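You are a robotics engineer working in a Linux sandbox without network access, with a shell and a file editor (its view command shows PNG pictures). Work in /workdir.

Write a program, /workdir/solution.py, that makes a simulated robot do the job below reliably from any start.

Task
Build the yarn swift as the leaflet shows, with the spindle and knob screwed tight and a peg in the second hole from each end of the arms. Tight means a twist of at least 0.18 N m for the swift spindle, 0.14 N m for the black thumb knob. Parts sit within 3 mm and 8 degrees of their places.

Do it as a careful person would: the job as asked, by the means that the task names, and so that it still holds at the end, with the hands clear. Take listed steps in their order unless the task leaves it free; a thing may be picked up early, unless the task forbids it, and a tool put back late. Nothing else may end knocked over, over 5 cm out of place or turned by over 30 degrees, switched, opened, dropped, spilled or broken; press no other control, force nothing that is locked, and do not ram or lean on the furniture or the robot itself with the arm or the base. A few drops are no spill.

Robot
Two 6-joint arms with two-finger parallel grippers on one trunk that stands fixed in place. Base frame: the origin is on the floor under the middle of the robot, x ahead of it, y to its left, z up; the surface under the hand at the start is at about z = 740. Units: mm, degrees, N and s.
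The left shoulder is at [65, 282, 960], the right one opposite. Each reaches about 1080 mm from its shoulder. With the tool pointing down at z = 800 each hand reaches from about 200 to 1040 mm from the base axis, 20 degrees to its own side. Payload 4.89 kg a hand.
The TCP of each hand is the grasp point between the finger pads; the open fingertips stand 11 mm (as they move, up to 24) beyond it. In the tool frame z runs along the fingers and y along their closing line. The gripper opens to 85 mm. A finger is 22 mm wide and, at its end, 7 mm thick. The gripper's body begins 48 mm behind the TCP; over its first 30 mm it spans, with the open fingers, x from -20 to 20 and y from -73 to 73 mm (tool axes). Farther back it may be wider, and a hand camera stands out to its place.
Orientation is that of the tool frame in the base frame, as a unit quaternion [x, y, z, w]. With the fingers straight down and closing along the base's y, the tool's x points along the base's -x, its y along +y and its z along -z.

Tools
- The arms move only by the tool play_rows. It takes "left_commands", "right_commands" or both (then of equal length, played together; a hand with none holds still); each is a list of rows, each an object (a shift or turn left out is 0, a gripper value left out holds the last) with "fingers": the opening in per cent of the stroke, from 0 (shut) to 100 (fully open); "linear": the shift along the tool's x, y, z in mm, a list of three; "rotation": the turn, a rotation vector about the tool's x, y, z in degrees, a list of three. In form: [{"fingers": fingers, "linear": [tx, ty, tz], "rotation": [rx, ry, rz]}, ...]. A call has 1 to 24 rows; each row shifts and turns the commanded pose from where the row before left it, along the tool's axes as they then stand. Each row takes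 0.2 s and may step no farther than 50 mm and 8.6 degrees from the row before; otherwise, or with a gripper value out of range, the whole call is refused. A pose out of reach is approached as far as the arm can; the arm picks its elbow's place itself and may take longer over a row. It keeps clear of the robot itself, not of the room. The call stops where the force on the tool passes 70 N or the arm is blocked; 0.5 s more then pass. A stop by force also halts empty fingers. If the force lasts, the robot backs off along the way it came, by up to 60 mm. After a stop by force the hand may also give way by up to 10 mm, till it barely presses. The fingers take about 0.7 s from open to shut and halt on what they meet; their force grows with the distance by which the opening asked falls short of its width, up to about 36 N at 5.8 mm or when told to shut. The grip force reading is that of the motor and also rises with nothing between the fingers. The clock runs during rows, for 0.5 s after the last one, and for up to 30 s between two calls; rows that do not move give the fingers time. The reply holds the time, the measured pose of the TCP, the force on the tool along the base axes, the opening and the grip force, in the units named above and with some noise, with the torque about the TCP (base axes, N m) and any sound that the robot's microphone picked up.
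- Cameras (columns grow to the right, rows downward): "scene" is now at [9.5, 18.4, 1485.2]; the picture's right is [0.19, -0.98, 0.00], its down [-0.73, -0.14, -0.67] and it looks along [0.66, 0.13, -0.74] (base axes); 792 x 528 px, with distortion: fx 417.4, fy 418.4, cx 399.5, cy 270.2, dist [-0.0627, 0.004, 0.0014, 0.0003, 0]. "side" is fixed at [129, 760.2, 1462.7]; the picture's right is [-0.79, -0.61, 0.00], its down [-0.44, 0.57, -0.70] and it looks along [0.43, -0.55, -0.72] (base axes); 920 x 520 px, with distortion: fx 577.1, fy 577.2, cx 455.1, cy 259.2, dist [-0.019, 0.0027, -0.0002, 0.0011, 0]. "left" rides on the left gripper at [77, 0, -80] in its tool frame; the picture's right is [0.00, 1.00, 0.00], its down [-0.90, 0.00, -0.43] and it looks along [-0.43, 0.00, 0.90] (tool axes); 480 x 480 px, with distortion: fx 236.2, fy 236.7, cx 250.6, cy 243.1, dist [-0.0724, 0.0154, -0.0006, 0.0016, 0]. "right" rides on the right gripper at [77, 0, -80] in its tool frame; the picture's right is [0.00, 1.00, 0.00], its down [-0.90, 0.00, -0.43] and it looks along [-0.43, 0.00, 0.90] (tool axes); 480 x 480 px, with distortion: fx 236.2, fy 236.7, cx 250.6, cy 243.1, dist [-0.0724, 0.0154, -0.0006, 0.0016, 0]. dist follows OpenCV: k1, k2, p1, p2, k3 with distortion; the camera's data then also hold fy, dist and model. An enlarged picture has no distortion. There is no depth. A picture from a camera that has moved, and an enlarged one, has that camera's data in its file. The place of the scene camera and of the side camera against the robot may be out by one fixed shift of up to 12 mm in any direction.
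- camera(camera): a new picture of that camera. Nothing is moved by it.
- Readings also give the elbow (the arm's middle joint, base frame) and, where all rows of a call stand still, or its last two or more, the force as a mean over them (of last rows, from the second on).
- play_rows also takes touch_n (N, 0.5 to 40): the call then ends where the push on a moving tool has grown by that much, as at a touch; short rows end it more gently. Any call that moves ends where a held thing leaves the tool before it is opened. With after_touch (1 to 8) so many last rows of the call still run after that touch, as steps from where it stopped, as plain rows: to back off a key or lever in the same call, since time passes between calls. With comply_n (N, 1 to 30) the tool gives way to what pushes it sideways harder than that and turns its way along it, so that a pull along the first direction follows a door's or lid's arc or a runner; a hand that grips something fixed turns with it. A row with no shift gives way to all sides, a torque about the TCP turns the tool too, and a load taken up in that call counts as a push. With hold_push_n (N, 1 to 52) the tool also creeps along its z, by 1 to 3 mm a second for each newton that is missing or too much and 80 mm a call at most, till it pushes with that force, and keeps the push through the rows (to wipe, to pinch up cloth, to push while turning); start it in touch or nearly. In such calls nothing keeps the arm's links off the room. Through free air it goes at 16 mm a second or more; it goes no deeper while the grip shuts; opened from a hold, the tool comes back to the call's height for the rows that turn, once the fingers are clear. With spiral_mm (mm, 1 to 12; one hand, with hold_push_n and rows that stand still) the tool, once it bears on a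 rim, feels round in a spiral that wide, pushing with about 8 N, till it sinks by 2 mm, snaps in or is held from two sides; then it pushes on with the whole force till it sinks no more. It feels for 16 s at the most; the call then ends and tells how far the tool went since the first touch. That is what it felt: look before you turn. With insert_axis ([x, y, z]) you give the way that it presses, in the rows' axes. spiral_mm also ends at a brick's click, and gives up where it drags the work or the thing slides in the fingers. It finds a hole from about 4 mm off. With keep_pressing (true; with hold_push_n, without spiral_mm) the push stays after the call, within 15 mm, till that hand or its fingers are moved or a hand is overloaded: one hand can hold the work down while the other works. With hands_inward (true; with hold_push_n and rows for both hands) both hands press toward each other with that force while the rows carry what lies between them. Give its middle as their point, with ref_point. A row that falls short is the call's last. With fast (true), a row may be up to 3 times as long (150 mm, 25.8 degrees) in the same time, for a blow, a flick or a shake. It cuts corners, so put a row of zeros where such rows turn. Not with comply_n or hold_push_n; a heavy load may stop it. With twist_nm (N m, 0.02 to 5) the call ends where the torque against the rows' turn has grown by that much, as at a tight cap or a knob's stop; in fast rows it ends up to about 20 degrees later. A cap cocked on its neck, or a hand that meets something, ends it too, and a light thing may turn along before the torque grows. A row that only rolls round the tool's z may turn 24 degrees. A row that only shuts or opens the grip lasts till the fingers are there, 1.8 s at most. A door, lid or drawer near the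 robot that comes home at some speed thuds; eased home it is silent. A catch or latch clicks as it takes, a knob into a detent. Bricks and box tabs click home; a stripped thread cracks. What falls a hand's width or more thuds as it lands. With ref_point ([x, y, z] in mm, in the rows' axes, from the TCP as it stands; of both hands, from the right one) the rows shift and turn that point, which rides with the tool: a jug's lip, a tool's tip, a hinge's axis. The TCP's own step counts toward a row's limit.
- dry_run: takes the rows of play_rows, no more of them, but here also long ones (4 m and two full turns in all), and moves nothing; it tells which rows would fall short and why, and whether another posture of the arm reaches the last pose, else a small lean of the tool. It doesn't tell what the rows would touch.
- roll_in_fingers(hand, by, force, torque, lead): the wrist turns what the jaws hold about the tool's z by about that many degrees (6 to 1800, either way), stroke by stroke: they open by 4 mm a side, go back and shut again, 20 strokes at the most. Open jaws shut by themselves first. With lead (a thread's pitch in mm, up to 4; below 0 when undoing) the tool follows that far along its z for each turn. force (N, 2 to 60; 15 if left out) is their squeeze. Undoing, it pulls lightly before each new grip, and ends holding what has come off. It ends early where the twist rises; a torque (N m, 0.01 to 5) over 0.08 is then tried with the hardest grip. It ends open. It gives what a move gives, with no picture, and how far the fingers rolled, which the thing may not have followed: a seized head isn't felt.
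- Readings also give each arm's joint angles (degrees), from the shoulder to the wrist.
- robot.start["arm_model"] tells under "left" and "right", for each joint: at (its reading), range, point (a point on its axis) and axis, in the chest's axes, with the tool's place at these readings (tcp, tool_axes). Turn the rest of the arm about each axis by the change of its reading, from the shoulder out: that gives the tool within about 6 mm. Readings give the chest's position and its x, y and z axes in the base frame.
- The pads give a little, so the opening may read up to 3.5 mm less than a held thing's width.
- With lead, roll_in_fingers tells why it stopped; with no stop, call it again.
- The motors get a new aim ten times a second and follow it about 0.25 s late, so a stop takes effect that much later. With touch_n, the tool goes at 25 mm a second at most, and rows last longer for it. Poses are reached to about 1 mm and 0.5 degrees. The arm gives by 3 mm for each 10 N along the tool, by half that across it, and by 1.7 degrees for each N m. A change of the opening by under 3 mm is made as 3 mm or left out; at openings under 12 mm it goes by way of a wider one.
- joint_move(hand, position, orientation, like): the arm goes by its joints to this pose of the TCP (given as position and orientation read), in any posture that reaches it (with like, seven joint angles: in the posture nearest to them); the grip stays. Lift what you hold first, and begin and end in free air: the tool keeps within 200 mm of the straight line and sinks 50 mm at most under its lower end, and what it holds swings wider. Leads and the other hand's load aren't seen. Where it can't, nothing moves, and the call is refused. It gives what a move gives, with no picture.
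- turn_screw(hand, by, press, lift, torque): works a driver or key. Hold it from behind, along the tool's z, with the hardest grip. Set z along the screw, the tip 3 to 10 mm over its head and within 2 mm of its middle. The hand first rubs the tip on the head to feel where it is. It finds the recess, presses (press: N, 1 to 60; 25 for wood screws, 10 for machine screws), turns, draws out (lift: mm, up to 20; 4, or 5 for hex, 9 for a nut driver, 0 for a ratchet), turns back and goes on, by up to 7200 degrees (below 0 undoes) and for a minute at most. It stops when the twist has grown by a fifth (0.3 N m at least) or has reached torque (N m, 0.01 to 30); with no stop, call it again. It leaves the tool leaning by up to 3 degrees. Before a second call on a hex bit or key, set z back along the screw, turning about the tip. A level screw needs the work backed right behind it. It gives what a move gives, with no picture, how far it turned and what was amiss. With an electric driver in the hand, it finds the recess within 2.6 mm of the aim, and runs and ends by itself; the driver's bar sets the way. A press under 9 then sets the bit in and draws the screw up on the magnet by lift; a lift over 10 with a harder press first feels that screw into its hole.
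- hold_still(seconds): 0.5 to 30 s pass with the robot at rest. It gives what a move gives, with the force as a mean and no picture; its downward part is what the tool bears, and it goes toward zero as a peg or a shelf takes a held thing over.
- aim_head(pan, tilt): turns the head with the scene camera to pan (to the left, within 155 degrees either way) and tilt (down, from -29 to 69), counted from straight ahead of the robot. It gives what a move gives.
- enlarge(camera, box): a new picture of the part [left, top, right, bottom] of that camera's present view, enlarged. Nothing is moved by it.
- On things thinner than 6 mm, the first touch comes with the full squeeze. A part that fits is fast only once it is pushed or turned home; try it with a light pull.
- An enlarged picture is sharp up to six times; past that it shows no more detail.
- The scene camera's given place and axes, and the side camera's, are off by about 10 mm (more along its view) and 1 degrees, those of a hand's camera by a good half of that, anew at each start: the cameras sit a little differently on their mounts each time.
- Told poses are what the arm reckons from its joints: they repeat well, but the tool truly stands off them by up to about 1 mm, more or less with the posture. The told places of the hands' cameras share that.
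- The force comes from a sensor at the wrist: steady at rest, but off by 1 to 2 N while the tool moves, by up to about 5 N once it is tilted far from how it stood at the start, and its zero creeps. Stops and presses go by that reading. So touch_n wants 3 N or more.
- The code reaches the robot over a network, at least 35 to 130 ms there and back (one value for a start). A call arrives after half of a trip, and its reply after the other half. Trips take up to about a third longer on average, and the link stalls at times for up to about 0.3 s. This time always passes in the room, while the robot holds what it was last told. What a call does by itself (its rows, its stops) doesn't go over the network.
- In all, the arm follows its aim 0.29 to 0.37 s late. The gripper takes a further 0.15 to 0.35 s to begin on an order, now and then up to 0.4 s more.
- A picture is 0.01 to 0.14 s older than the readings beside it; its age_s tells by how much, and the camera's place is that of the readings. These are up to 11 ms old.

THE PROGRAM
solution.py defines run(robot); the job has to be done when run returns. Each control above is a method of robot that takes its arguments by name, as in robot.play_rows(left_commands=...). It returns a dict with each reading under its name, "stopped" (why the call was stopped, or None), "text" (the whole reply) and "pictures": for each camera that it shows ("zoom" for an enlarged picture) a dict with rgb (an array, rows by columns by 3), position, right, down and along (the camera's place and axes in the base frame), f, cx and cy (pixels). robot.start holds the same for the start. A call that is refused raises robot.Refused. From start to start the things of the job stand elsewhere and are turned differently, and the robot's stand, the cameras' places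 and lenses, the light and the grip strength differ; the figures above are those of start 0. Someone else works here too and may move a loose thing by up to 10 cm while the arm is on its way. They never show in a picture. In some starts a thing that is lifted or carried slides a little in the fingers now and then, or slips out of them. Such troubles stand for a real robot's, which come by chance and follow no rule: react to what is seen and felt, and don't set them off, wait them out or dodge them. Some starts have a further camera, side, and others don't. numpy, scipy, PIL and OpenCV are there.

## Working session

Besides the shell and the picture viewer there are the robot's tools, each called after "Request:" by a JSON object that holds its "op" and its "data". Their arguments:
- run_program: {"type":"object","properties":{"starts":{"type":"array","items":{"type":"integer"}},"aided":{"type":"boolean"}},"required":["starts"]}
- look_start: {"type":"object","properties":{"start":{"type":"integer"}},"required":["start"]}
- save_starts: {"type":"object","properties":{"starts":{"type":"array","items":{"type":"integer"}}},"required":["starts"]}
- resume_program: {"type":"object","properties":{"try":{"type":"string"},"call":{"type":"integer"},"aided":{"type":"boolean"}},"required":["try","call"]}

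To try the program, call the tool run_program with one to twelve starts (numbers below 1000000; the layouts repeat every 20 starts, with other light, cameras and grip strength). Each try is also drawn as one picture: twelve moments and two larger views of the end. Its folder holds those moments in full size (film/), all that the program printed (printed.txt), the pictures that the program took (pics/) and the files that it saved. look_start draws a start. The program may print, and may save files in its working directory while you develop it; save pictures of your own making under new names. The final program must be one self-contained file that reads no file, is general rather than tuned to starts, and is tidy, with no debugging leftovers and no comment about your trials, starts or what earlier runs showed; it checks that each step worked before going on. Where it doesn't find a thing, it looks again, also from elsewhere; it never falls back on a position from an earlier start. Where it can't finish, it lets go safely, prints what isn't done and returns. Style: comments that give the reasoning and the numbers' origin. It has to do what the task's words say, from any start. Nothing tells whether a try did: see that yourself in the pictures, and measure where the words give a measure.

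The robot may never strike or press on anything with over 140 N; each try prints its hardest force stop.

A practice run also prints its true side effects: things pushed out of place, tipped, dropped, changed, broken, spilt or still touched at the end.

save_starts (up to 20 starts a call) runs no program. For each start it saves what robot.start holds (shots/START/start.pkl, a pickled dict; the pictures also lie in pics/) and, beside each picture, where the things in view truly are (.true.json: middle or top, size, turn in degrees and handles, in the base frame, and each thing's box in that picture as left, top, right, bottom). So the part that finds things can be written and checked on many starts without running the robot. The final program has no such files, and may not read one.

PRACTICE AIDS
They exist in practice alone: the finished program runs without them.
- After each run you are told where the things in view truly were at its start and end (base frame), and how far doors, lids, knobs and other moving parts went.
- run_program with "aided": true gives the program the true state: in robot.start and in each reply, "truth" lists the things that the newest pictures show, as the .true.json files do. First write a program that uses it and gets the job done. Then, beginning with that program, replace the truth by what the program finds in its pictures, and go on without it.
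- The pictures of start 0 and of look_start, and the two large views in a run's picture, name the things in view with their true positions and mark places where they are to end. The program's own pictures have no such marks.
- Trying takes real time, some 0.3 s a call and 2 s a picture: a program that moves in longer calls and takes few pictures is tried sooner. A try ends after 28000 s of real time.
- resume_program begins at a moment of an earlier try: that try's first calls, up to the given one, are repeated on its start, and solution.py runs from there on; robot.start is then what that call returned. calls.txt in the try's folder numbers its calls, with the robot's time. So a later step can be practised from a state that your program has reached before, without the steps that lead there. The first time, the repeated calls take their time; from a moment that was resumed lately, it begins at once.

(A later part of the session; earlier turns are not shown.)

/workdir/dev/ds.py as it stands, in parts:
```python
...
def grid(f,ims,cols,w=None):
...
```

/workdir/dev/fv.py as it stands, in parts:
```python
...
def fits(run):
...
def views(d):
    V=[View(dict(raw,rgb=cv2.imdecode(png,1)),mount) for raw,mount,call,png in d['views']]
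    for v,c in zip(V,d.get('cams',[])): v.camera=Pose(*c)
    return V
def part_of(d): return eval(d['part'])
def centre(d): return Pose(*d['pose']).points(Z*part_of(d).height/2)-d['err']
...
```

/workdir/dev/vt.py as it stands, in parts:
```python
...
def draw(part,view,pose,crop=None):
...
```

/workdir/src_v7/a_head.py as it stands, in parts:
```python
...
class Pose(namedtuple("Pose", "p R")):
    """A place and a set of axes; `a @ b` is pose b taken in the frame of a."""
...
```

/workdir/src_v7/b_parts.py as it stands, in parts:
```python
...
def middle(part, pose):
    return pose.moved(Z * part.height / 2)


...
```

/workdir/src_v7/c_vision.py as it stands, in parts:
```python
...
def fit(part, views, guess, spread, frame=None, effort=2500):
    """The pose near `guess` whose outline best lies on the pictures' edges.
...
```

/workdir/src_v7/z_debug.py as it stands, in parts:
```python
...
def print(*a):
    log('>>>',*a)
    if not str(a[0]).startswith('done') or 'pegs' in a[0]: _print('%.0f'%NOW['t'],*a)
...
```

```bash
cd /workdir; awk '$1>885 && $1<1010' runs/051_start94/log.txt | grep -v spot | cut -c1-190; echo ...; awk '$1>1180' runs/051_start94/log.txt | grep -v spot | cut -c1-190
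```

```text
 888.5 c512   fit#168 measure_loose thumb knob q 0.09 [ 539.3 -321.3  788.2] tilt 13.8 yaw -4.6 d [-3.3 -8.3 -4.8] | ERR [ 7.8 24.  41.9] tilt 0
 888.5 c512   fit#169 measure_loose thumb knob q 0.06 [ 520.8 -330.7  783.2] tilt 22.4 yaw -1.8 d [-18.1 -13.6 -11.5] | ERR [-7.8 15.3 36.4] tilt 0
 888.5 c512   fit#170 measure_loose thumb knob q 0.08 [ 522.3 -329.4  785.8] tilt 20.8 yaw 0.1 d [-16.6 -12.3  -8.9] | ERR [-7.2 16.8 39.1] tilt 0
 888.5 c512   fit#171 measure_loose thumb knob q 0.08 [ 522.4 -329.4  785.7] tilt 20.7 yaw 0.2 d [-16.5 -12.3  -9. ] | ERR [-7.1 16.8 39. ] tilt 0
 888.5 c512   fit#172 measure_loose thumb knob q 0.15 [ 540.3 -337.5  791.9] tilt 76.1 yaw 73.0 d [  4.4 -17.  -11.1] | ERR [12.2 14.8 38.3] tilt 0
 888.5 c512   fit#173 measure_loose thumb knob q 0.14 [ 554.2 -330.6  796.5] tilt 79.6 yaw 96.1 d [11.1 -7.6 -6.5] | ERR [22.2 22.2 42.3] tilt 0
 888.5 c512   fit#174 measure_loose thumb knob q 0.06 [ 549.1 -331.7  799.8] tilt 72.3 yaw 122.6 d [ -1.  -12.   -3.2] | ERR [12.9 19.3 46.9] tilt 0
 888.5 c512   fit#175 measure_loose thumb knob q 0.10 [ 543.4 -323.6  808.7] tilt 76.9 yaw 174.4 d [ -9.1 -11.2   5.7] | ERR [ 2.7 20.4 55. ] tilt 0
 888.5 c512   fit#176 measure_loose thumb knob q 0.08 [ 544.9 -313.   803.4] tilt 130.7 yaw -127.2 d [-4.3 -7.5  0.4] | ERR [ 9.3 24.  40.9] tilt 0
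 888.5 c512   fit#177 measure_loose thumb knob q 0.09 [ 538.1 -311.3  796.3] tilt 73.2 yaw -89.3 d [-3.8 -8.3 -6.7] | ERR [ 7.2 22.1 43.2] tilt 0
 888.5 c512   fit#178 measure_loose thumb knob q 0.08 [ 538.1 -311.9  796.9] tilt 71.7 yaw -61.1 d [ 3.1 -5.5 -6.1] | ERR [11.7 22.8 44.1] tilt 0
 888.5 c512   fit#179 measure_loose thumb knob q 0.11 [ 528.4 -320.   801.8] tilt 118.4 yaw -2.5 d [-4.1 -6.4 -1.2] | ERR [ 6.2 22.6 41.1] tilt 0
 897.0 c516   fit#180 measure_loose thumb knob q 0.23 [ 529.6 -347.6  757.4] tilt 23.1 yaw -1.8 d [ -4.6 -15.   -4.7] | ERR [-0.8 -0.7 10.6] tilt 0
 897.0 c516   fit#181 measure_loose thumb knob q 0.59 [ 530.5 -342.3  745.6] tilt 0.4 yaw -0.0 d [ -2.5  -6.2 -17.3] | ERR [-0.4  0.7 -0.4] tilt 0
 897.0 c516   fit#182 measure_loose thumb knob q 0.59 [ 530.5 -342.3  745.6] tilt 0.4 yaw -0.0 d [ -2.5  -6.2 -17.3] | ERR [-0.4  0.7 -0.4] tilt 0
 897.0 c516   fit#183 measure_loose thumb knob q 0.59 [ 530.5 -342.3  745.6] tilt 0.4 yaw -0.0 d [ -2.5  -6.2 -17.3] | ERR [-0.4  0.7 -0.4] tilt 0
 897.0 c516   fit#184 measure_loose thumb knob q 0.15 [ 528.7 -349.7  767.5] tilt 131.8 yaw 75.0 d [-2.5 -7.6 -4.7] | ERR [-0.4  0.5  4.8] tilt 0
 897.0 c516   fit#185 measure_loose thumb knob q 0.13 [ 532.5 -344.   757.2] tilt 46.8 yaw 131.4 d [ -6.3  -2.6 -15. ] | ERR [-3.3  4.4  8. ] tilt 0
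 897.0 c516   fit#186 measure_loose thumb knob q 0.22 [ 540.1 -346.1  760.9] tilt 47.9 yaw 157.0 d [ -3.7 -10.5 -11.3] | ERR [ 2.2 -0.2 11.6] tilt 0
 897.0 c516   fit#187 measure_loose thumb knob q 0.19 [ 539.  -339.4  757.8] tilt 47.3 yaw -153.7 d [ -4.  -11.5 -14.4] | ERR [1.5 0.3 8.6] tilt 0
 897.0 c516   fit#188 measure_loose thumb knob q 0.19 [ 531.2 -329.5  757.6] tilt 55.7 yaw -98.4 d [ -6.   -6.5 -14.6] | ERR [-1.   5.3  7.2] tilt 0
 897.0 c516   fit#189 measure_loose thumb knob q 0.16 [ 524.6 -334.8  770.7] tilt 134.6 yaw -49.6 d [ -5.  -11.1  -1.5] | ERR [-1.8  2.8  7.7] tilt 0
 897.0 c516   fit#190 measure_loose thumb knob q 0.17 [ 520.2 -334.2  768.1] tilt 106.4 yaw -31.3 d [-4.5 -4.7 -4.1] | ERR [-2.6  3.8  9.2] tilt 0
 897.0 c516   fit#191 measure_loose thumb knob q 0.19 [ 520.  -347.6  763.3] tilt 106.9 yaw 27.5 d [ -5.3 -10.5  -8.9] | ERR [-2.5 -0.2  4.4] tilt 0
 897.0 c516   fit#192 measure_loose knob's bore q 0.13 [ 531.4 -342.2  765.1] tilt 179.6 yaw -145.5 d [ 0.7 -0.  -0.5] 
 897.0 c516   grasp right thumb knob [ 530.6 -342.2  746. ] tilt 0.0 yaw -0.0 tool yaw -0 pitch 0 open 46 room 8.0
 905.9 c519   fit#193 pick thumb knob q 0.04 [ 530.  -339.9  746. ] tilt 0.0 yaw -0.0 d [-0.7  2.3  0. ] | ERR [-46.  -71.9   0. ] tilt 0
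 905.9 c519 >>> the thumb knob is no longer where it was seen; starting this step again
 913.8 c524   survey#194 right [ 603.6 -259.  1070.2]
 918.8 c528   fit#195 measure_loose thumb knob q 0.42 [ 568.4 -264.8  734.8] tilt 12.7 yaw -0.4 d [ 3.5  0.4 -7.5] | ERR [-10.7   1.6 -11.4] tilt 0
 918.8 c528   grasp right thumb knob [ 568.4 -264.8  734.8] tilt 12.7 yaw -0.4 tool yaw 10 pitch 7 open 46 room 6.5
 924.0 c532   fit#196 pick thumb knob q 0.51 [ 567.4 -264.3  734.8] tilt 12.7 yaw -0.4 d [-0.9  0.5  0. ] | ERR [-11.7   2.1 -11.4] tilt 0
 932.2 c537        r {'touch_n': 6} STOP p [ 572.7 -264.3  768.9] yaw 10.3 F [-0.6 -0.8  0.9] Tz 0.02 w 46.4
 933.7 c538   shut w 30.0 [ 573.3 -265.2  771.1]
 942.0 c542   fit#197 measure_grip thumb knob q 0.12 [526.7  91.9 880.6] tilt 3.6 yaw 109.2 d [-2.7  1.6  6.6] | ERR [ 2.4 -9.6 -2.4] tilt 13
 942.0 c542   fit#198 measure_grip thumb knob q 0.47 [524.5 100.7 885.1] tilt 0.6 yaw 109.3 d [-4.9 10.4 11.1] | ERR [ 0.4 -1.2  2.1] tilt 13
 942.0 c542   held [-6.   0.3 22.4] axis [19.  -0.1]
 942.0 c543   fit#199 check brass washer q 0.61 [551.1  51.  829. ] tilt 0.0 yaw 0.0 d [-0.1 -0.4  0. ] | ERR [-0.9  0.   0.5] tilt 0
 942.0 c544   fit#200 aim rod's tip q 0.50 [551.6  50.7 850. ] tilt 0.0 yaw 0.0 d [ 0.5 -0.4  0. ] | ERR [-0.4 -0.3]
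 957.1 c553        land off [ 0.12 -0.04  0.12] calls 8
 959.4 c554        r {'touch_n': 4} STOP p [550.6  52.3 874.2] yaw 120.0 F [-0.4  0.3  0.8] Tz 0.02 w 30.0
 959.4 c554        lower 847.5 off [-0.2 -0.1  3.6] STOP [-0.4  0.3  0.8]
 959.4 c554 >>> the thumb knob stopped 6 mm short; trying again
 961.6 c555        lower 864.0 off [ 0.2 -0.  -0.3]  [-0.2  0.   0.2]
 964.5 c558   fit#201 measure_grip thumb knob q 0.47 [528.7  90.  875. ] tilt 0.3 yaw 109.8 d [ 0.4  0.  -0.1] | ERR [ 0.6 -1.   2. ] tilt 13
 964.5 c558   held [-5.8 -0.  22.6] axis [19.  -0.1]
 964.5 c559   fit#202 check brass washer q 0.60 [551.3  51.1 829. ] tilt 0.0 yaw 0.0 d [0.2 0.1 0. ] | ERR [-0.7  0.1  0.5] tilt 0
 964.5 c560   fit#203 aim rod's tip q 0.29 [551.8  50.7 850. ] tilt 0.0 yaw 0.0 d [ 0.5 -0.4  0. ] | ERR [-0.2 -0.3]
 969.8 c563        land off [ 0.02  0.05 -0.03] calls 2
 972.2 c564        r {'touch_n': 4} STOP p [550.1  53.9 874.2] yaw 120.1 F [ 0.1 -0.2  1.4] Tz 0.04 w 30.0
 972.2 c564        lower 847.5 off [0.1 0.6 3.5] STOP [ 0.1 -0.2  1.4]
 972.2 c564 >>> the thumb knob stopped 5 mm short; trying again
 974.3 c565        lower 864.0 off [-0.2  0.5  0.4]  [-0.6 -0.1  0.1]
 977.2 c568   fit#204 measure_grip thumb knob q 0.49 [528.6  89.9 875.4] tilt 0.3 yaw 109.7 d [-0.3  0.1  0.7] | ERR [ 0.7 -1.1  2.4] tilt 12
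 977.2 c568   held [-5.8  0.1 21.9] axis [19.1 -0.1]
 977.2 c569   fit#205 check brass washer q 0.58 [551.1  51.2 829. ] tilt 0.0 yaw 0.0 d [-0.1  0.1  0. ] | ERR [-0.9  0.2  0.5] tilt 0
 977.2 c570   fit#206 aim rod's tip q 0.23 [551.6  50.8 850. ] tilt 0.0 yaw 0.0 d [ 0.5 -0.4  0. ] | ERR [-0.4 -0.2]
 988.7 c577        land off [-0.22 -0.01 -0.17] calls 6
 990.8 c578        r {'touch_n': 4} STOP p [550.3  52.2 874.2] yaw 120.1 F [-0.2  0.   1.6] Tz 0.03 w 30.0
 990.8 c578        lower 847.5 off [-0.2 -0.1  4.1] STOP [-0.2  0.   1.6]
 990.8 c578 >>> the thumb knob stopped 6 mm short; trying again
 993.0 c579        lower 864.0 off [-0.1 -0.  -0.6]  [-0.3  0.  -0.5]
 995.9 c582   fit#207 measure_grip thumb knob q 0.48 [528.9  90.6 874.5] tilt 0.2 yaw 109.8 d [ 0.  -0.2 -0.5] | ERR [-0.1 -1.4  1.5] tilt 13
 995.9 c582   held [-5.8  0.3 22.4] axis [19.2 -0.1]
 995.9 c583   fit#208 check brass washer q 0.59 [551.1  51.2 829. ] tilt 0.0 yaw 0.0 d [-0.  0.  0.] | ERR [-0.9  0.2  0.5] tilt 0
 995.9 c584   fit#209 aim rod's tip q 0.28 [551.7  50.8 850. ] tilt 0.0 yaw 0.0 d [ 0.5 -0.4  0. ] | ERR [-0.3 -0.2]
1001.3 c587        land off [-0.1   0.17 -0.19] calls 2
1003.2 c588        r {'touch_n': 4} STOP p [549.1  53.5 874.3] yaw 120.2 F [-0.2  0.4  1.1] Tz 0.01 w 30.0
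1003.2 c588        lower 847.5 off [-0.2  0.4  3.7] STOP [-0.2  0.4  1.1]
1003.2 c588 >>> the thumb knob stopped 6 mm short; trying again
1005.4 c589        lower 864.0 off [-0.1  0.5 -0.5]  [-0.1  0.2 -0.1]
1008.3 c592   fit#210 measure_grip thumb knob q 0.48 [528.5  89.8 875.2] tilt 0.3 yaw 109.8 d [0.1 0.2 0.3] | ERR [ 0.6 -1.2  2.2] tilt 12
1008.3 c592   held [-5.8  0.1 22.1] axis [19.3 -0.1]
1008.3 c593   fit#211 check brass washer q 0.58 [551.1  51.2 829. ] tilt 0.0 yaw 0.0 d [-0.1 -0.1  0. ] | ERR [-0.9  0.2  0.5] tilt 0
1008.3 c594   fit#212 aim rod's tip q 0.22 [551.6  50.7 850. ] tilt 0.0 yaw 0.0 d [ 0.5 -0.4  0. ] | ERR [-0.4 -0.3]
...
1190.9 c729        land off [-0.18 -0.18  0.49] calls 6
1193.0 c730        r {'touch_n': 4} STOP p [551.   51.6 874.3] yaw 120.0 F [-0.2  0.5  0.7] Tz 0.04 w 30.0
1193.0 c730        lower 847.5 off [-0.5  0.8  3.5] STOP [-0.2  0.5  0.7]
1193.0 c730 >>> the thumb knob stopped 5 mm short; trying again
1195.2 c731        lower 864.0 off [-0.2  0.2  1.1]  [-0.6  0.  -0.3]
1195.2 c731 >>> the thumb knob does not go in; starting this step again
1205.1 c735        r {'touch_n': 5} STOP p [ 563.9 -265.8  771.1] yaw 11.1 F [-0.2 -0.5  0.5] Tz 0.03 w 30.0
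1216.4 c743   fit#243 is_seated thumb knob q 0.23 [547.   51.4 838.5] tilt 0.0 yaw 0.0 d [ -4.2   0.1 -11. ] | ERR [-21.  316.4  92.5] tilt 0
1218.8 c745   fit#244 check thumb knob q 0.35 [549.   47.3 846.5] tilt 0.0 yaw 0.0 d [-2.1 -4.   0. ] | ERR [-19.  312.3 100.5] tilt 0
1222.7 c749   fit#245 is_seated thumb knob q 0.23 [547.   51.2 838.5] tilt 0.0 yaw 0.0 d [ -2.    3.9 -11. ] | ERR [-21.  316.2  92.5] tilt 0
1225.0 c751   fit#246 check thumb knob q 0.34 [548.8  47.  846.5] tilt 0.0 yaw 0.0 d [-0.2 -0.3  0. ] | ERR [-19.2 312.  100.5] tilt 0
1225.0 c751 >>> the thumb knob is not in its place
1229.7 c754   survey#247 right [ 564.5 -266.  1069.7]
1236.2 c758   fit#248 measure_loose thumb knob q 0.40 [ 558.7 -261.5  735. ] tilt 14.5 yaw -1.0 d [ 3.3  2.3 -7.4] | ERR [-11.2   1.9 -11.3] tilt 0
1236.2 c758   fit#249 measure_loose thumb knob q 0.36 [ 557.2 -259.8  731.5] tilt 15.5 yaw -0.1 d [  1.    3.7 -10.9] | ERR [-11.7   2.7 -14.9] tilt 0
1236.2 c758   fit#250 measure_loose thumb knob q 0.40 [ 557.9 -268.2  731.7] tilt 16.7 yaw 0.1 d [  1.6  -4.7 -10.7] | ERR [-11.3  -0.5 -14.7] tilt 0
1236.2 c758   fit#251 measure_loose thumb knob q 0.40 [ 557.9 -268.2  731.8] tilt 16.7 yaw 0.1 d [  1.6  -4.7 -10.7] | ERR [-11.3  -0.5 -14.6] tilt 0
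1236.2 c758   fit#252 measure_loose thumb knob q 0.33 [ 566.  -263.1  753.6] tilt 130.8 yaw -170.4 d [ 1.7 -3.8  1.2] | ERR [-9.5  0.6 -9. ] tilt 0
1236.2 c758   fit#253 measure_loose thumb knob q 0.27 [ 559.7 -255.8  742.5] tilt 50.4 yaw -112.1 d [ 1.3 -1.4 -9.9] | ERR [-11.2   2.1  -7.1] tilt 0
1236.2 c758   fit#254 measure_loose thumb knob q 0.27 [ 553.8 -259.5  755.6] tilt 132.7 yaw -62.6 d [ 3.  -4.6  3.2] | ERR [-10.8  -1.   -7.1] tilt 0
1236.2 c758   fit#255 measure_loose thumb knob q 0.29 [ 542.  -262.7  745.4] tilt 83.3 yaw -2.9 d [-3.9 -1.9 -7. ] | ERR [-16.1   1.8  -9.5] tilt 0
1236.2 c758   fit#256 measure_loose thumb knob q 0.26 [ 542.4 -267.1  743.3] tilt 84.5 yaw 9.8 d [-4.1  1.3 -9.1] | ERR [-15.8  -0.4 -11.8] tilt 0
1236.2 c758   fit#257 measure_loose thumb knob q 0.28 [ 554.1 -268.4  755.7] tilt 134.1 yaw 64.0 d [1.8 4.9 3.3] | ERR [-10.7   3.   -7.3] tilt 0
1236.2 c758   fit#258 measure_loose thumb knob q 0.30 [ 560.4 -272.5  741.6] tilt 45.0 yaw 118.3 d [  0.4   0.3 -10.8] | ERR [-11.   -1.2  -7.3] tilt 0
1236.2 c758   fit#259 measure_loose thumb knob q 0.33 [ 565.7 -265.7  754.3] tilt 131.2 yaw 170.9 d [0.7 1.2 1.9] | ERR [-9.8  0.5 -8.2] tilt 0
1236.2 c758   fit#260 measure_loose knob's bore q 0.14 [ 553.1 -264.2  752.7] tilt 165.5 yaw 38.9 d [-1.7  0.5 -1.7] 
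1236.2 c758   grasp right thumb knob [ 558.7 -261.5  735. ] tilt 14.5 yaw -1.0 tool yaw 40 pitch 6 open 46 room 8.0
1245.7 c761   fit#261 pick thumb knob q 0.34 [ 557.9 -263.3  735. ] tilt 14.5 yaw -1.0 d [-0.8 -1.7  0. ] | ERR [-12.1   0.1 -11.3] tilt 0
1251.1 c764        r {'touch_n': 6} STOP p [ 558.3 -263.1  768.1] yaw 40.0 F [ 0.  -0.2  0.7] Tz 0.03 w 46.0
1252.6 c765   shut w 30.0 [ 558.7 -262.6  770.3]
1260.1 c769   fit#262 measure_grip thumb knob q 0.11 [526.3  86.3 873.3] tilt 1.5 yaw 80.2 d [ 0.1 -0.3 -1.9] | ERR [  6.3 -11.9  -9.7] tilt 16
1260.1 c769   fit#263 measure_grip thumb knob q 0.45 [520.6  96.  886. ] tilt 2.7 yaw 80.2 d [-5.5  9.4 10.7] | ERR [ 0.8 -2.4  2.9] tilt 16
1260.1 c769   held [-8.9  0.1 21.4] axis [22.1  0.2]
1260.1 c770   fit#264 check brass washer q 0.62 [551.1  51.  829. ] tilt 0.0 yaw 0.0 d [2.3 4.  0. ] | ERR [-0.9  0.   0.5] tilt 0
1260.1 c771   fit#265 aim rod's tip q 0.51 [551.6  50.6 850. ] tilt 0.0 yaw 0.0 d [ 0.5 -0.4  0. ] | ERR [-0.4 -0.4]
1267.6 c775        land off [ 0.08 -0.2  -0.16] calls 3
1269.9 c776        lower 847.5 off [0.2 0.2 0.4]  [-0.2  1.3  0.4]
1271.1 c777        lower 845.5 off [-0.   0.1  1.4]  [-0.3  0.2  3.1]
1278.8 c779        r {'twist_nm': 0.3}  p [551.7  50.4 866.3] yaw -119.8 F [ 2.8 -0.6  2.1] Tz 0.10 w 30.0
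1290.4 c788   fit#266 is_seated thumb knob q 0.66 [551.6  50.1 837.7] tilt 0.0 yaw 0.0 d [  0.5  -1.  -11. ] | ERR [-0.4  0.1 -0.3] tilt 0
1290.4 c788 >>> the thumb knob is not in its place
1290.4 c788   grasp right thumb knob [551.6  50.1 837.7] tilt 0.0 yaw 0.0 tool yaw -0 pitch 0 open 46 room 6.8
1295.0 c791   fit#267 pick thumb knob q 0.61 [551.7  50.  837.7] tilt 0.0 yaw 0.0 d [ 0.  -0.1  0. ] | ERR [-0.3 -0.  -0.3] tilt 0
1301.9 c795   shut w 30.0 [551.6  49.  865. ]
1308.2 c798   fit#268 measure_grip thumb knob q 0.41 [528.9  91.  876. ] tilt 1.2 yaw 120.0 d [0.5 0.8 1.4] | ERR [-1.  -0.1 -1. ] tilt 0
1308.2 c798   held [-0.3  0.2 26. ] axis [ 0.8 -0. ]
1308.2 c799   fit#269 check brass washer q 0.11 [553.2  49.7 829. ] tilt 0.0 yaw 0.0 d [ 2.1 -1.3  0. ] | ERR [ 23.2 -40.3 -32.5] tilt 0
1313.3 c801   fit#270 check brass washer q 0.09 [547.4  51.8 829. ] tilt 0.0 yaw 0.0 d [-3.7  0.8  0. ] | ERR [-48.6  -0.2 -79.5] tilt 0
1315.7 c803   fit#271 check brass washer q 0.13 [578.7  51.7 829. ] tilt 0.0 yaw 0.0 d [27.6  0.7  0. ] | ERR [ -16.3   -0.3 -188.5] tilt 0
1322.4 c807   fit#272 check brass washer q 0.09 [546.3  52.  829. ] tilt 0.0 yaw 0.0 d [-4.8  1.   0. ] | ERR [-48.7   1.  -77.5] tilt 0
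1324.7 c809   fit#273 check brass washer q 0.13 [578.   51.2 829. ] tilt 0.0 yaw 0.0 d [26.9  0.2  0. ] | ERR [ -18.    -0.8 -188.5] tilt 1
1324.7 c809 >>> stopped, because the brass washer is no longer in its place
1324.7 c809 >>> not done: screw on the knob; set the four pegs
1333.2 c813        r {'touch_n': 4} STOP p [551.7  49.5 869.4] yaw 0.2 F [-0.7 -0.8 -5.6] Tz 0.08 w 30.0
1349.9 c821 real 1457.0400848388672 cpu 158.439802022
```

```bash
cd /workdir && awk '$1>690 && $1<835' runs/051_start95/log.txt | grep -v spot | cut -c1-190; cat dev/fv.py
```

```text
 695.2 c424   fit#68 is_seated brass washer q 0.58 [599.1  99.5 828.7] tilt 0.0 yaw 0.0 d [-0.5 -0.1 -3.3] | ERR [0.1 0.5 0.2] tilt 0
 695.2 c424 >>> done: slide on the washer
 700.6 c427   survey#69 right [ 655.4 -199.5 1070.7]
 705.7 c431   fit#70 measure_loose thumb knob q 0.37 [ 581.1 -264.7  735. ] tilt 15.2 yaw -1.2 d [ 0.7  0.1 -7.3] | ERR [-10.1   0.9 -11.3] tilt 0
 705.7 c431   grasp right thumb knob [ 581.1 -264.7  735. ] tilt 15.2 yaw -1.2 tool yaw 30 pitch 5 open 46 room 8.0
 709.6 c434   fit#71 pick thumb knob q 0.45 [ 580.3 -265.5  735. ] tilt 15.2 yaw -1.2 d [-0.8 -0.8  0. ] | ERR [-10.9   0.2 -11.3] tilt 0
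 714.5 c437        r {'touch_n': 6} STOP p [ 579.8 -265.5  769.3] yaw 29.8 F [ 0.4 -0.2  1.4] Tz 0.05 w 46.4
 716.6 c438   shut w 30.0 [ 581.  -266.5  771.4]
 724.2 c442   fit#72 measure_grip thumb knob q 0.18 [574.  140.5 882.3] tilt 1.5 yaw 89.9 d [-3.3  1.6  6.3] | ERR [ 0.8 -8.3 -1.8] tilt 19
 724.2 c442   fit#73 measure_grip thumb knob q 0.40 [572.6 149.6 882.6] tilt 16.7 yaw 89.0 d [-4.7 10.7  6.6] | ERR [ 1.  -1.9 -1.8] tilt 19
 724.2 c442   held [-11.5  -0.2  26.1] axis [33.9 -0.3]
 724.2 c443   fit#74 check brass washer q 0.60 [598.8  99.5 829. ] tilt 0.0 yaw 0.0 d [-0.3 -0.   0. ] | ERR [-0.2  0.5  0.5] tilt 0
 724.2 c444   fit#75 aim rod's tip q 0.48 [599.1  99.6 850. ] tilt 0.0 yaw 0.0 d [0.3 0.1 0. ] | ERR [0.1 0.6]
 729.9 c447        land off [-0.22 -0.04 -0.35] calls 2
 732.1 c448        r {'touch_n': 4} STOP p [595.5 105.1 878.1] yaw 119.7 F [-0.4  0.6  0.6] Tz 0.06 w 30.0
 732.1 c448        lower 847.5 off [-0.2  0.3  2.7] STOP [-0.4  0.6  0.6]
 732.1 c448 >>> the thumb knob stopped 5 mm short; trying again
 734.2 c449        lower 864.0 off [-0.3  0.2 -0.5]  [-0.3  0.  -0.4]
 738.3 c453   fit#76 measure_grip thumb knob q 0.42 [575.5 138.1 875.4] tilt 2.0 yaw 89.9 d [-0.7  0.5  0.6] | ERR [ 1.7 -3.2 -0.6] tilt 36
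 738.3 c453   held [-11.8   0.1  25.2] axis [35.5 -0.3]
 738.3 c454   fit#77 check brass washer q 0.62 [598.9  98.9 829. ] tilt 0.0 yaw 0.0 d [ 0.1 -0.6  0. ] | ERR [-0.1 -0.1  0.5] tilt 0
 738.3 c455   fit#78 aim rod's tip q 0.57 [599.   99.1 850. ] tilt 0.0 yaw 0.0 d [0.1 0.2 0. ] | ERR [-0.   0.1]
 759.4 c469        land off [0.25 0.24 0.02] calls 13
 761.5 c470        r {'touch_n': 4} STOP p [595.4 105.5 878.3] yaw 119.6 F [-0.5  0.7  0.9] Tz 0.05 w 30.0
 761.5 c470        lower 847.5 off [-0.1  0.4  3.7] STOP [-0.5  0.7  0.9]
 761.5 c470 >>> the thumb knob stopped 6 mm short; trying again
 763.6 c471        lower 864.0 off [-0.1  0.3  0.1]  [-0.5 -0.2 -0.6]
 767.6 c475   fit#79 measure_grip thumb knob q 0.44 [576.8 138.4 875.6] tilt 0.0 yaw 90.0 d [ 0.2 -0.   0.9] | ERR [ 1.8 -2.6  0.6] tilt 38
 767.6 c475   held [-11.1  -0.1  24.6] axis [35.8 -0.3]
 767.6 c476   fit#80 check brass washer q 0.62 [599.2  98.6 829. ] tilt 0.0 yaw 0.0 d [ 0.3 -0.3  0. ] | ERR [ 0.2 -0.4  0.5] tilt 0
 767.6 c477   fit#81 aim rod's tip q 0.58 [599.4  98.8 850. ] tilt 0.0 yaw 0.0 d [0.2 0.2 0. ] | ERR [ 0.4 -0.2]
 774.0 c481        land off [ 0.07 -0.06  0.26] calls 3
 775.7 c482        r {'touch_n': 4} STOP p [596.5 104.4 880. ] yaw 119.7 F [-0.5  0.9  0.4] Tz 0.06 w 30.0
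 775.7 c482        lower 847.5 off [0.3 0.5 6.4] STOP [-0.5  0.9  0.4]
 775.7 c482 >>> the thumb knob stopped 8 mm short; trying again
 777.6 c483        lower 864.0 off [ 0.1  0.1 -0. ]  [ 0.   0.1 -0.3]
 781.6 c487   fit#82 measure_grip thumb knob q 0.45 [577.1 137.7 875.6] tilt 0.3 yaw 89.9 d [-0.2 -0.1  0.5] | ERR [ 1.1 -3.3  0.6] tilt 38
 781.6 c487   held [-10.8   0.2  24.2] axis [35.6 -0.3]
 781.6 c488   fit#83 check brass washer q 0.62 [599.1  98.6 829. ] tilt 0.0 yaw 0.0 d [-0.1  0.1  0. ] | ERR [ 0.1 -0.4  0.5] tilt 0
 781.6 c489   fit#84 aim rod's tip q 0.59 [599.2  98.8 850. ] tilt 0.0 yaw 0.0 d [0.  0.2 0. ] | ERR [ 0.2 -0.2]
 792.5 c496        land off [-0.05 -0.02 -0.33] calls 6
 794.2 c497        r {'touch_n': 4} STOP p [594.2 104.6 878.5] yaw 119.6 F [-0.5  0.6  1.2] Tz 0.05 w 30.0
 794.2 c497        lower 847.5 off [-0.5  0.2  5.4] STOP [-0.5  0.6  1.2]
 794.2 c497 >>> the thumb knob stopped 7 mm short; trying again
 796.1 c498        lower 864.0 off [-0.2  0.4  0.4]  [-0.1  0.1 -0.4]
 800.1 c502   fit#85 measure_grip thumb knob q 0.46 [577.1 137.6 874.4] tilt 0.4 yaw 90.0 d [ 0.1  0.2 -0.7] | ERR [ 2.1 -3.3  0.4] tilt 38
 800.1 c502   held [-11.3  -0.   24.7] axis [35.6 -0.3]
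 800.1 c503   fit#86 check brass washer q 0.62 [599.1  98.7 829. ] tilt 0.0 yaw 0.0 d [0.  0.1 0. ] | ERR [ 0.1 -0.3  0.5] tilt 0
 800.1 c504   fit#87 aim rod's tip q 0.60 [599.3  98.8 850. ] tilt 0.0 yaw 0.0 d [0.2 0.1 0. ] | ERR [ 0.3 -0.2]
 830.2 c524        land off [-0.04 -0.03  0.21] calls 19
 831.8 c525        r {'touch_n': 4} STOP p [597.3 104.6 879.7] yaw 119.9 F [-0.1  0.5  1.1] Tz 0.04 w 30.0
 831.8 c525        lower 847.5 off [0.1 0.3 5.8] STOP [-0.1  0.5  1.1]
 831.8 c525 >>> the thumb knob stopped 8 mm short; trying again
 833.7 c526        lower 864.0 off [-0.1 -0.1  0.3]  [-0.1  0.  -0.1]
from vt import *
import re
np.set_printoptions(precision=1,suppress=True,linewidth=160)
def fits(run):
    out={}; import glob
    for fn in sorted(glob.glob(f'/workdir/runs/{run}/fits*.pkl')):
        f=open(fn,'rb')
        while True:
            try: d=pickle.load(f)
            except Exception: break
            out[d['n']]=d
    for l in open(f'/workdir/runs/{run}/log.txt'):
        m=re.search(r'fit#(\d+).*ERR \[(.*?)\] tilt (\d+)',l)
        if m and int(m[1]) in out: out[int(m[1])]['err']=np.array([float(x) for x in m[2].split()]); out[int(m[1])]['ttilt']=int(m[3])
    return out
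def views(d):
    V=[View(dict(raw,rgb=cv2.imdecode(png,1)),mount) for raw,mount,call,png in d['views']]
    for v,c in zip(V,d.get('cams',[])): v.camera=Pose(*c)
    return V
def part_of(d): return eval(d['part'])
def centre(d): return Pose(*d['pose']).points(Z*part_of(d).height/2)-d['err']
def show(run,ns,cols=3,w=480,f='/tmp/a.png',crop=None):
    F=fits(run); grid(f,[draw(part_of(F[n]),v,Pose(*F[n]['pose']),crop) if 'pose' in F[n] else v.rgb.astype(np.uint8) for n in ns for v in views(F[n])],cols,w)
```

```bash
cd /workdir/dev && cat vt.py | head -40; python3 -c "
from fv import *
F=fits('051_start94'); G=fits('051_start95')
ims=[]
for d in (F[195],G[70]):
    for v in views(d): ims+= [v.rgb.astype(np.uint8), draw(part_of(d),v,Pose(*d['pose']),None)]
    print(d['guess'],d['spread'])
grid('/tmp/a.png',ims,4,380)
"
```

```text
import sys,time,pickle,os
from ds import *
exec(''.join(open('/workdir/src/'+f).read() for f in ('a_head.py','b_parts.py','c_vision.py','d_hand.py','e_bench.py')))
KEY={'notched':NOTCHED_FOOT,'cross':CROSS_FOOT,'pale':PALE_ARM,'dark':DARK_ARM,'spacer':SPACER,'ring':RING,'washer':WASHER,'knob':KNOB,'spindle':SPINDLE,'peg':PEG}
def truth(T,k): return [t for t in T if k+' ' in t['name']+' ']
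def tpose(t,part): return upright(np.array(t['centre'])-Z*part.height/2,t['yaw'])
def draw(part,view,pose,crop=None):
    im=view.rgb.astype(np.uint8).copy(); s=2; im=cv2.resize(im,None,fx=s,fy=s,interpolation=cv2.INTER_CUBIC)
    o=visible_outline(part,view,pose); ax=pose.R[None]
    if part.round: ax=facing(view,pose.p[None],ax)
    u,v=view.place(o[:,:3],pose.p[None],ax); m,_=edge_match(part,o,view,pose.p[None],pose.R[None],(0.6,))
    for a,b,c in zip(u[0],v[0],m[0]): cv2.circle(im,(int((a+.5)*s*16-8),int((b+.5)*s*16-8)),28,(0,255,0) if c>.5 else (255,0,0),-1,cv2.LINE_AA,4)
    if crop:
        cu,cv=(u.min()+u.max())/2*s,(v.min()+v.max())/2*s; r=max(np.ptp(u),np.ptp(v))*s*0.65
        im=cv2.getRectSubPix(im,(int(2*r),int(2*r)),(float(cu),float(cv)))
    return im
def mounts(s):
    return pickle.load(open('/tmp/mounts.pkl','rb'))[s]
(array([ 564.9, -265.2,  742.3]), array([[ 1., -0.,  0.],
       [ 0.,  1.,  0.],
       [ 0.,  0.,  1.]])) (12, 12, 8, 30, 30, 0)
(array([ 580.5, -264.8,  742.3]), array([[ 1.,  0.,  0.],
       [-0.,  1.,  0.],
       [ 0.,  0.,  1.]])) (12, 12, 8, 30, 30, 0)
```

View /tmp/a.png

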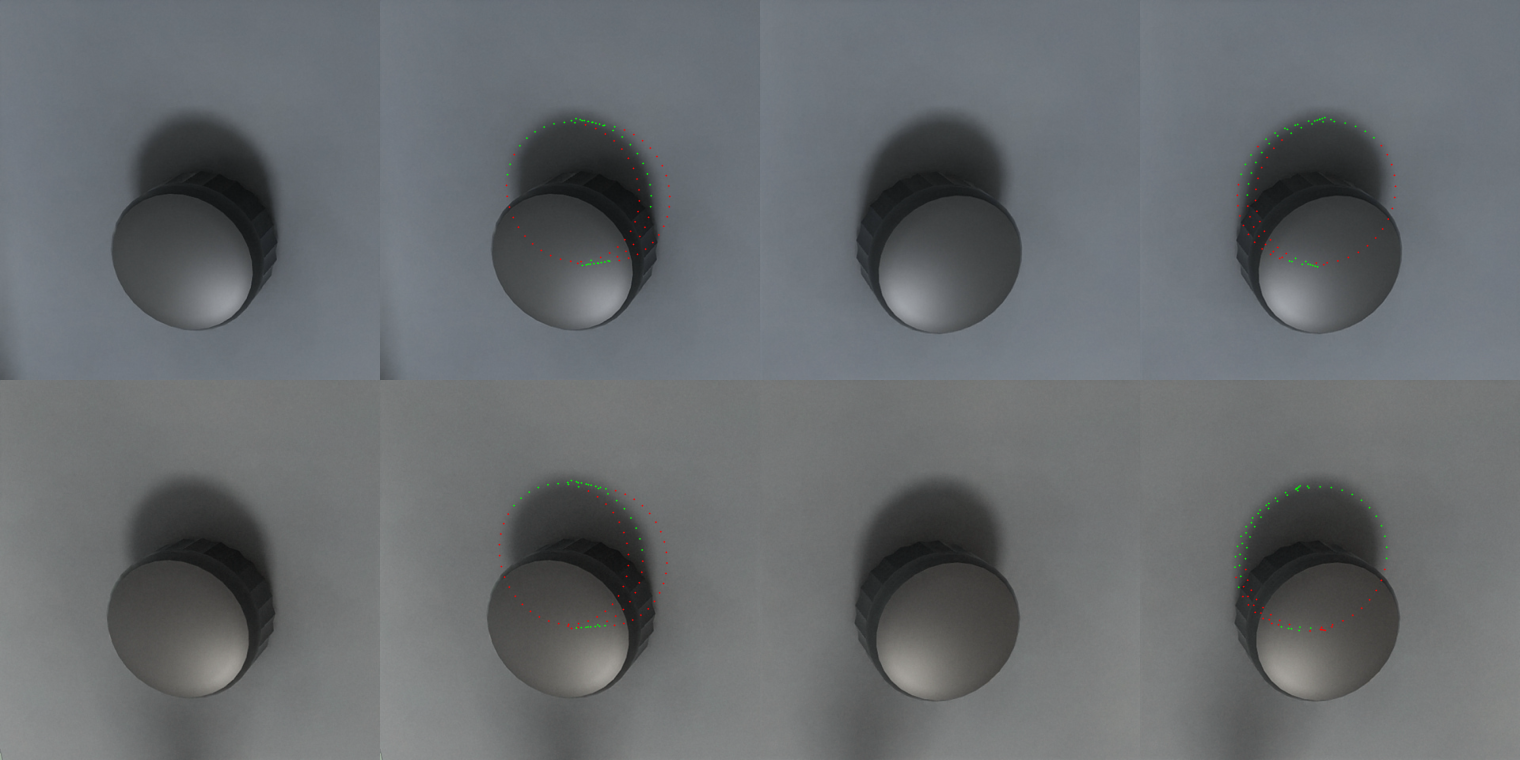

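```bash
cd /workdir/dev && nproc && du -sh ../runs && cat > ml1.py <<'EOF'
from fv import *
import glob
from multiprocessing import Pool
cv2.setNumThreads(1)
def job(run):
    out=[]; F=fits(run)
    for n,d in sorted(F.items()):
        if d['who']=='measure_loose' and d['part'] in('KNOB','SPACER','RING','WASHER') and tuple(d['spread'])==(12,12,8,30,30,0) and 'err' in d:
            part=part_of(d); c=centre(d); g=Pose(*d['guess'])
            if np.linalg.norm(middle(part,g).p-c)>30 or d['ttilt']>40: continue
            V=views(d); e=lambda p:np.linalg.norm(middle(part,p).p-c)
            a=fit(part,V,g,(22,22,8,30,30,0),effort=20000)
            l=fit(part,V,g,(24,24,6,0,0,0),effort=6000)
            b=fit(part,V,l[0],(12,12,8,30,30,0),effort=5000)
            out.append((run,n,d['part'],e(g),d['ttilt'],np.linalg.norm(d['err']),d['q'],e(a[0]),a[1],e(b[0]),b[1]))
    return out
runs=[r.split('/')[-1] for r in sorted(glob.glob('/workdir/runs/0[45]*'))]
with Pool(4) as p: R=sum(p.map(job,runs),[])
print(len(R))
for r in R:
    if max(r[5],r[7],r[9])>1.8 or r[3]>9: print('%s #%d %s guess %.0f tilt %d | old %.1f q%.2f | wide %.1f q%.2f | two %.1f q%.2f'%r)
for k in ('KNOB','SPACER','RING','WASHER'): print(k,np.round(np.percentile([r[10] for r in R if r[2]==k and r[9]<1.8],[0,5,50]),2).tolist())
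EOF
time OMP_NUM_THREADS=1 python3 ml1.py
```

```text
2
5.0G	../runs
158
040_start14 #193 RING guess 2 tilt 0 | old 1.8 q0.83 | wide 1.8 q0.83 | two 1.8 q0.83
040_start14 #301 KNOB guess 4 tilt 0 | old 1.8 q0.50 | wide 1.9 q0.49 | two 1.9 q0.49
040_start15 #112 SPACER guess 1 tilt 20 | old 2.0 q0.76 | wide 2.0 q0.76 | two 2.0 q0.76
040_start5 #46 RING guess 9 tilt 14 | old 2.0 q0.79 | wide 2.0 q0.79 | two 1.8 q0.81
040_start5 #137 KNOB guess 22 tilt 0 | old 18.7 q0.12 | wide 18.6 q0.11 | two 18.4 q0.12
044_start40 #45 RING guess 2 tilt 0 | old 1.8 q0.55 | wide 1.8 q0.56 | two 1.8 q0.56
044_start51 #156 KNOB guess 1 tilt 0 | old 1.8 q0.52 | wide 1.8 q0.51 | two 1.8 q0.51
048_start66 #44 RING guess 23 tilt 0 | old 9.5 q0.14 | wide 8.9 q0.32 | two 2.9 q0.34
048_start67 #42 RING guess 1 tilt 11 | old 2.0 q0.77 | wide 2.0 q0.77 | two 2.0 q0.77
048_start67 #73 KNOB guess 10 tilt 0 | old 11.3 q0.29 | wide 11.6 q0.26 | two 1.9 q0.57
048_start67 #150 KNOB guess 22 tilt 0 | old 19.3 q0.08 | wide 16.8 q0.10 | two 13.3 q0.11
051_start82 #70 KNOB guess 3 tilt 17 | old 1.9 q0.50 | wide 2.1 q0.54 | two 2.1 q0.54
051_start88 #70 KNOB guess 6 tilt 0 | old 0.8 q0.58 | wide 14.0 q0.28 | two 0.9 q0.58
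051_start94 #93 KNOB guess 13 tilt 0 | old 14.1 q0.27 | wide 14.2 q0.25 | two 1.0 q0.61
051_start94 #180 KNOB guess 19 tilt 0 | old 10.7 q0.23 | wide 8.6 q0.16 | two 3.0 q0.34
051_start94 #195 KNOB guess 13 tilt 0 | old 15.7 q0.42 | wide 13.2 q0.27 | two 1.1 q0.56
051_start94 #248 KNOB guess 13 tilt 0 | old 16.0 q0.40 | wide 16.5 q0.31 | two 1.0 q0.58
051_start95 #70 KNOB guess 10 tilt 0 | old 15.2 q0.37 | wide 15.3 q0.32 | two 0.7 q0.54
051_start95 #125 KNOB guess 11 tilt 0 | old 13.0 q0.28 | wide 12.9 q0.28 | two 1.7 q0.50
051_start95 #138 KNOB guess 17 tilt 0 | old 14.7 q0.16 | wide 13.3 q0.16 | two 1.2 q0.55
KNOB [0.43, 0.45, 0.55]
SPACER [0.69, 0.75, 0.82]
RING [0.73, 0.77, 0.82]
WASHER [0.53, 0.57, 0.68]
real	3m6.722s
user	5m10.419s
sys	0m12.905s
```

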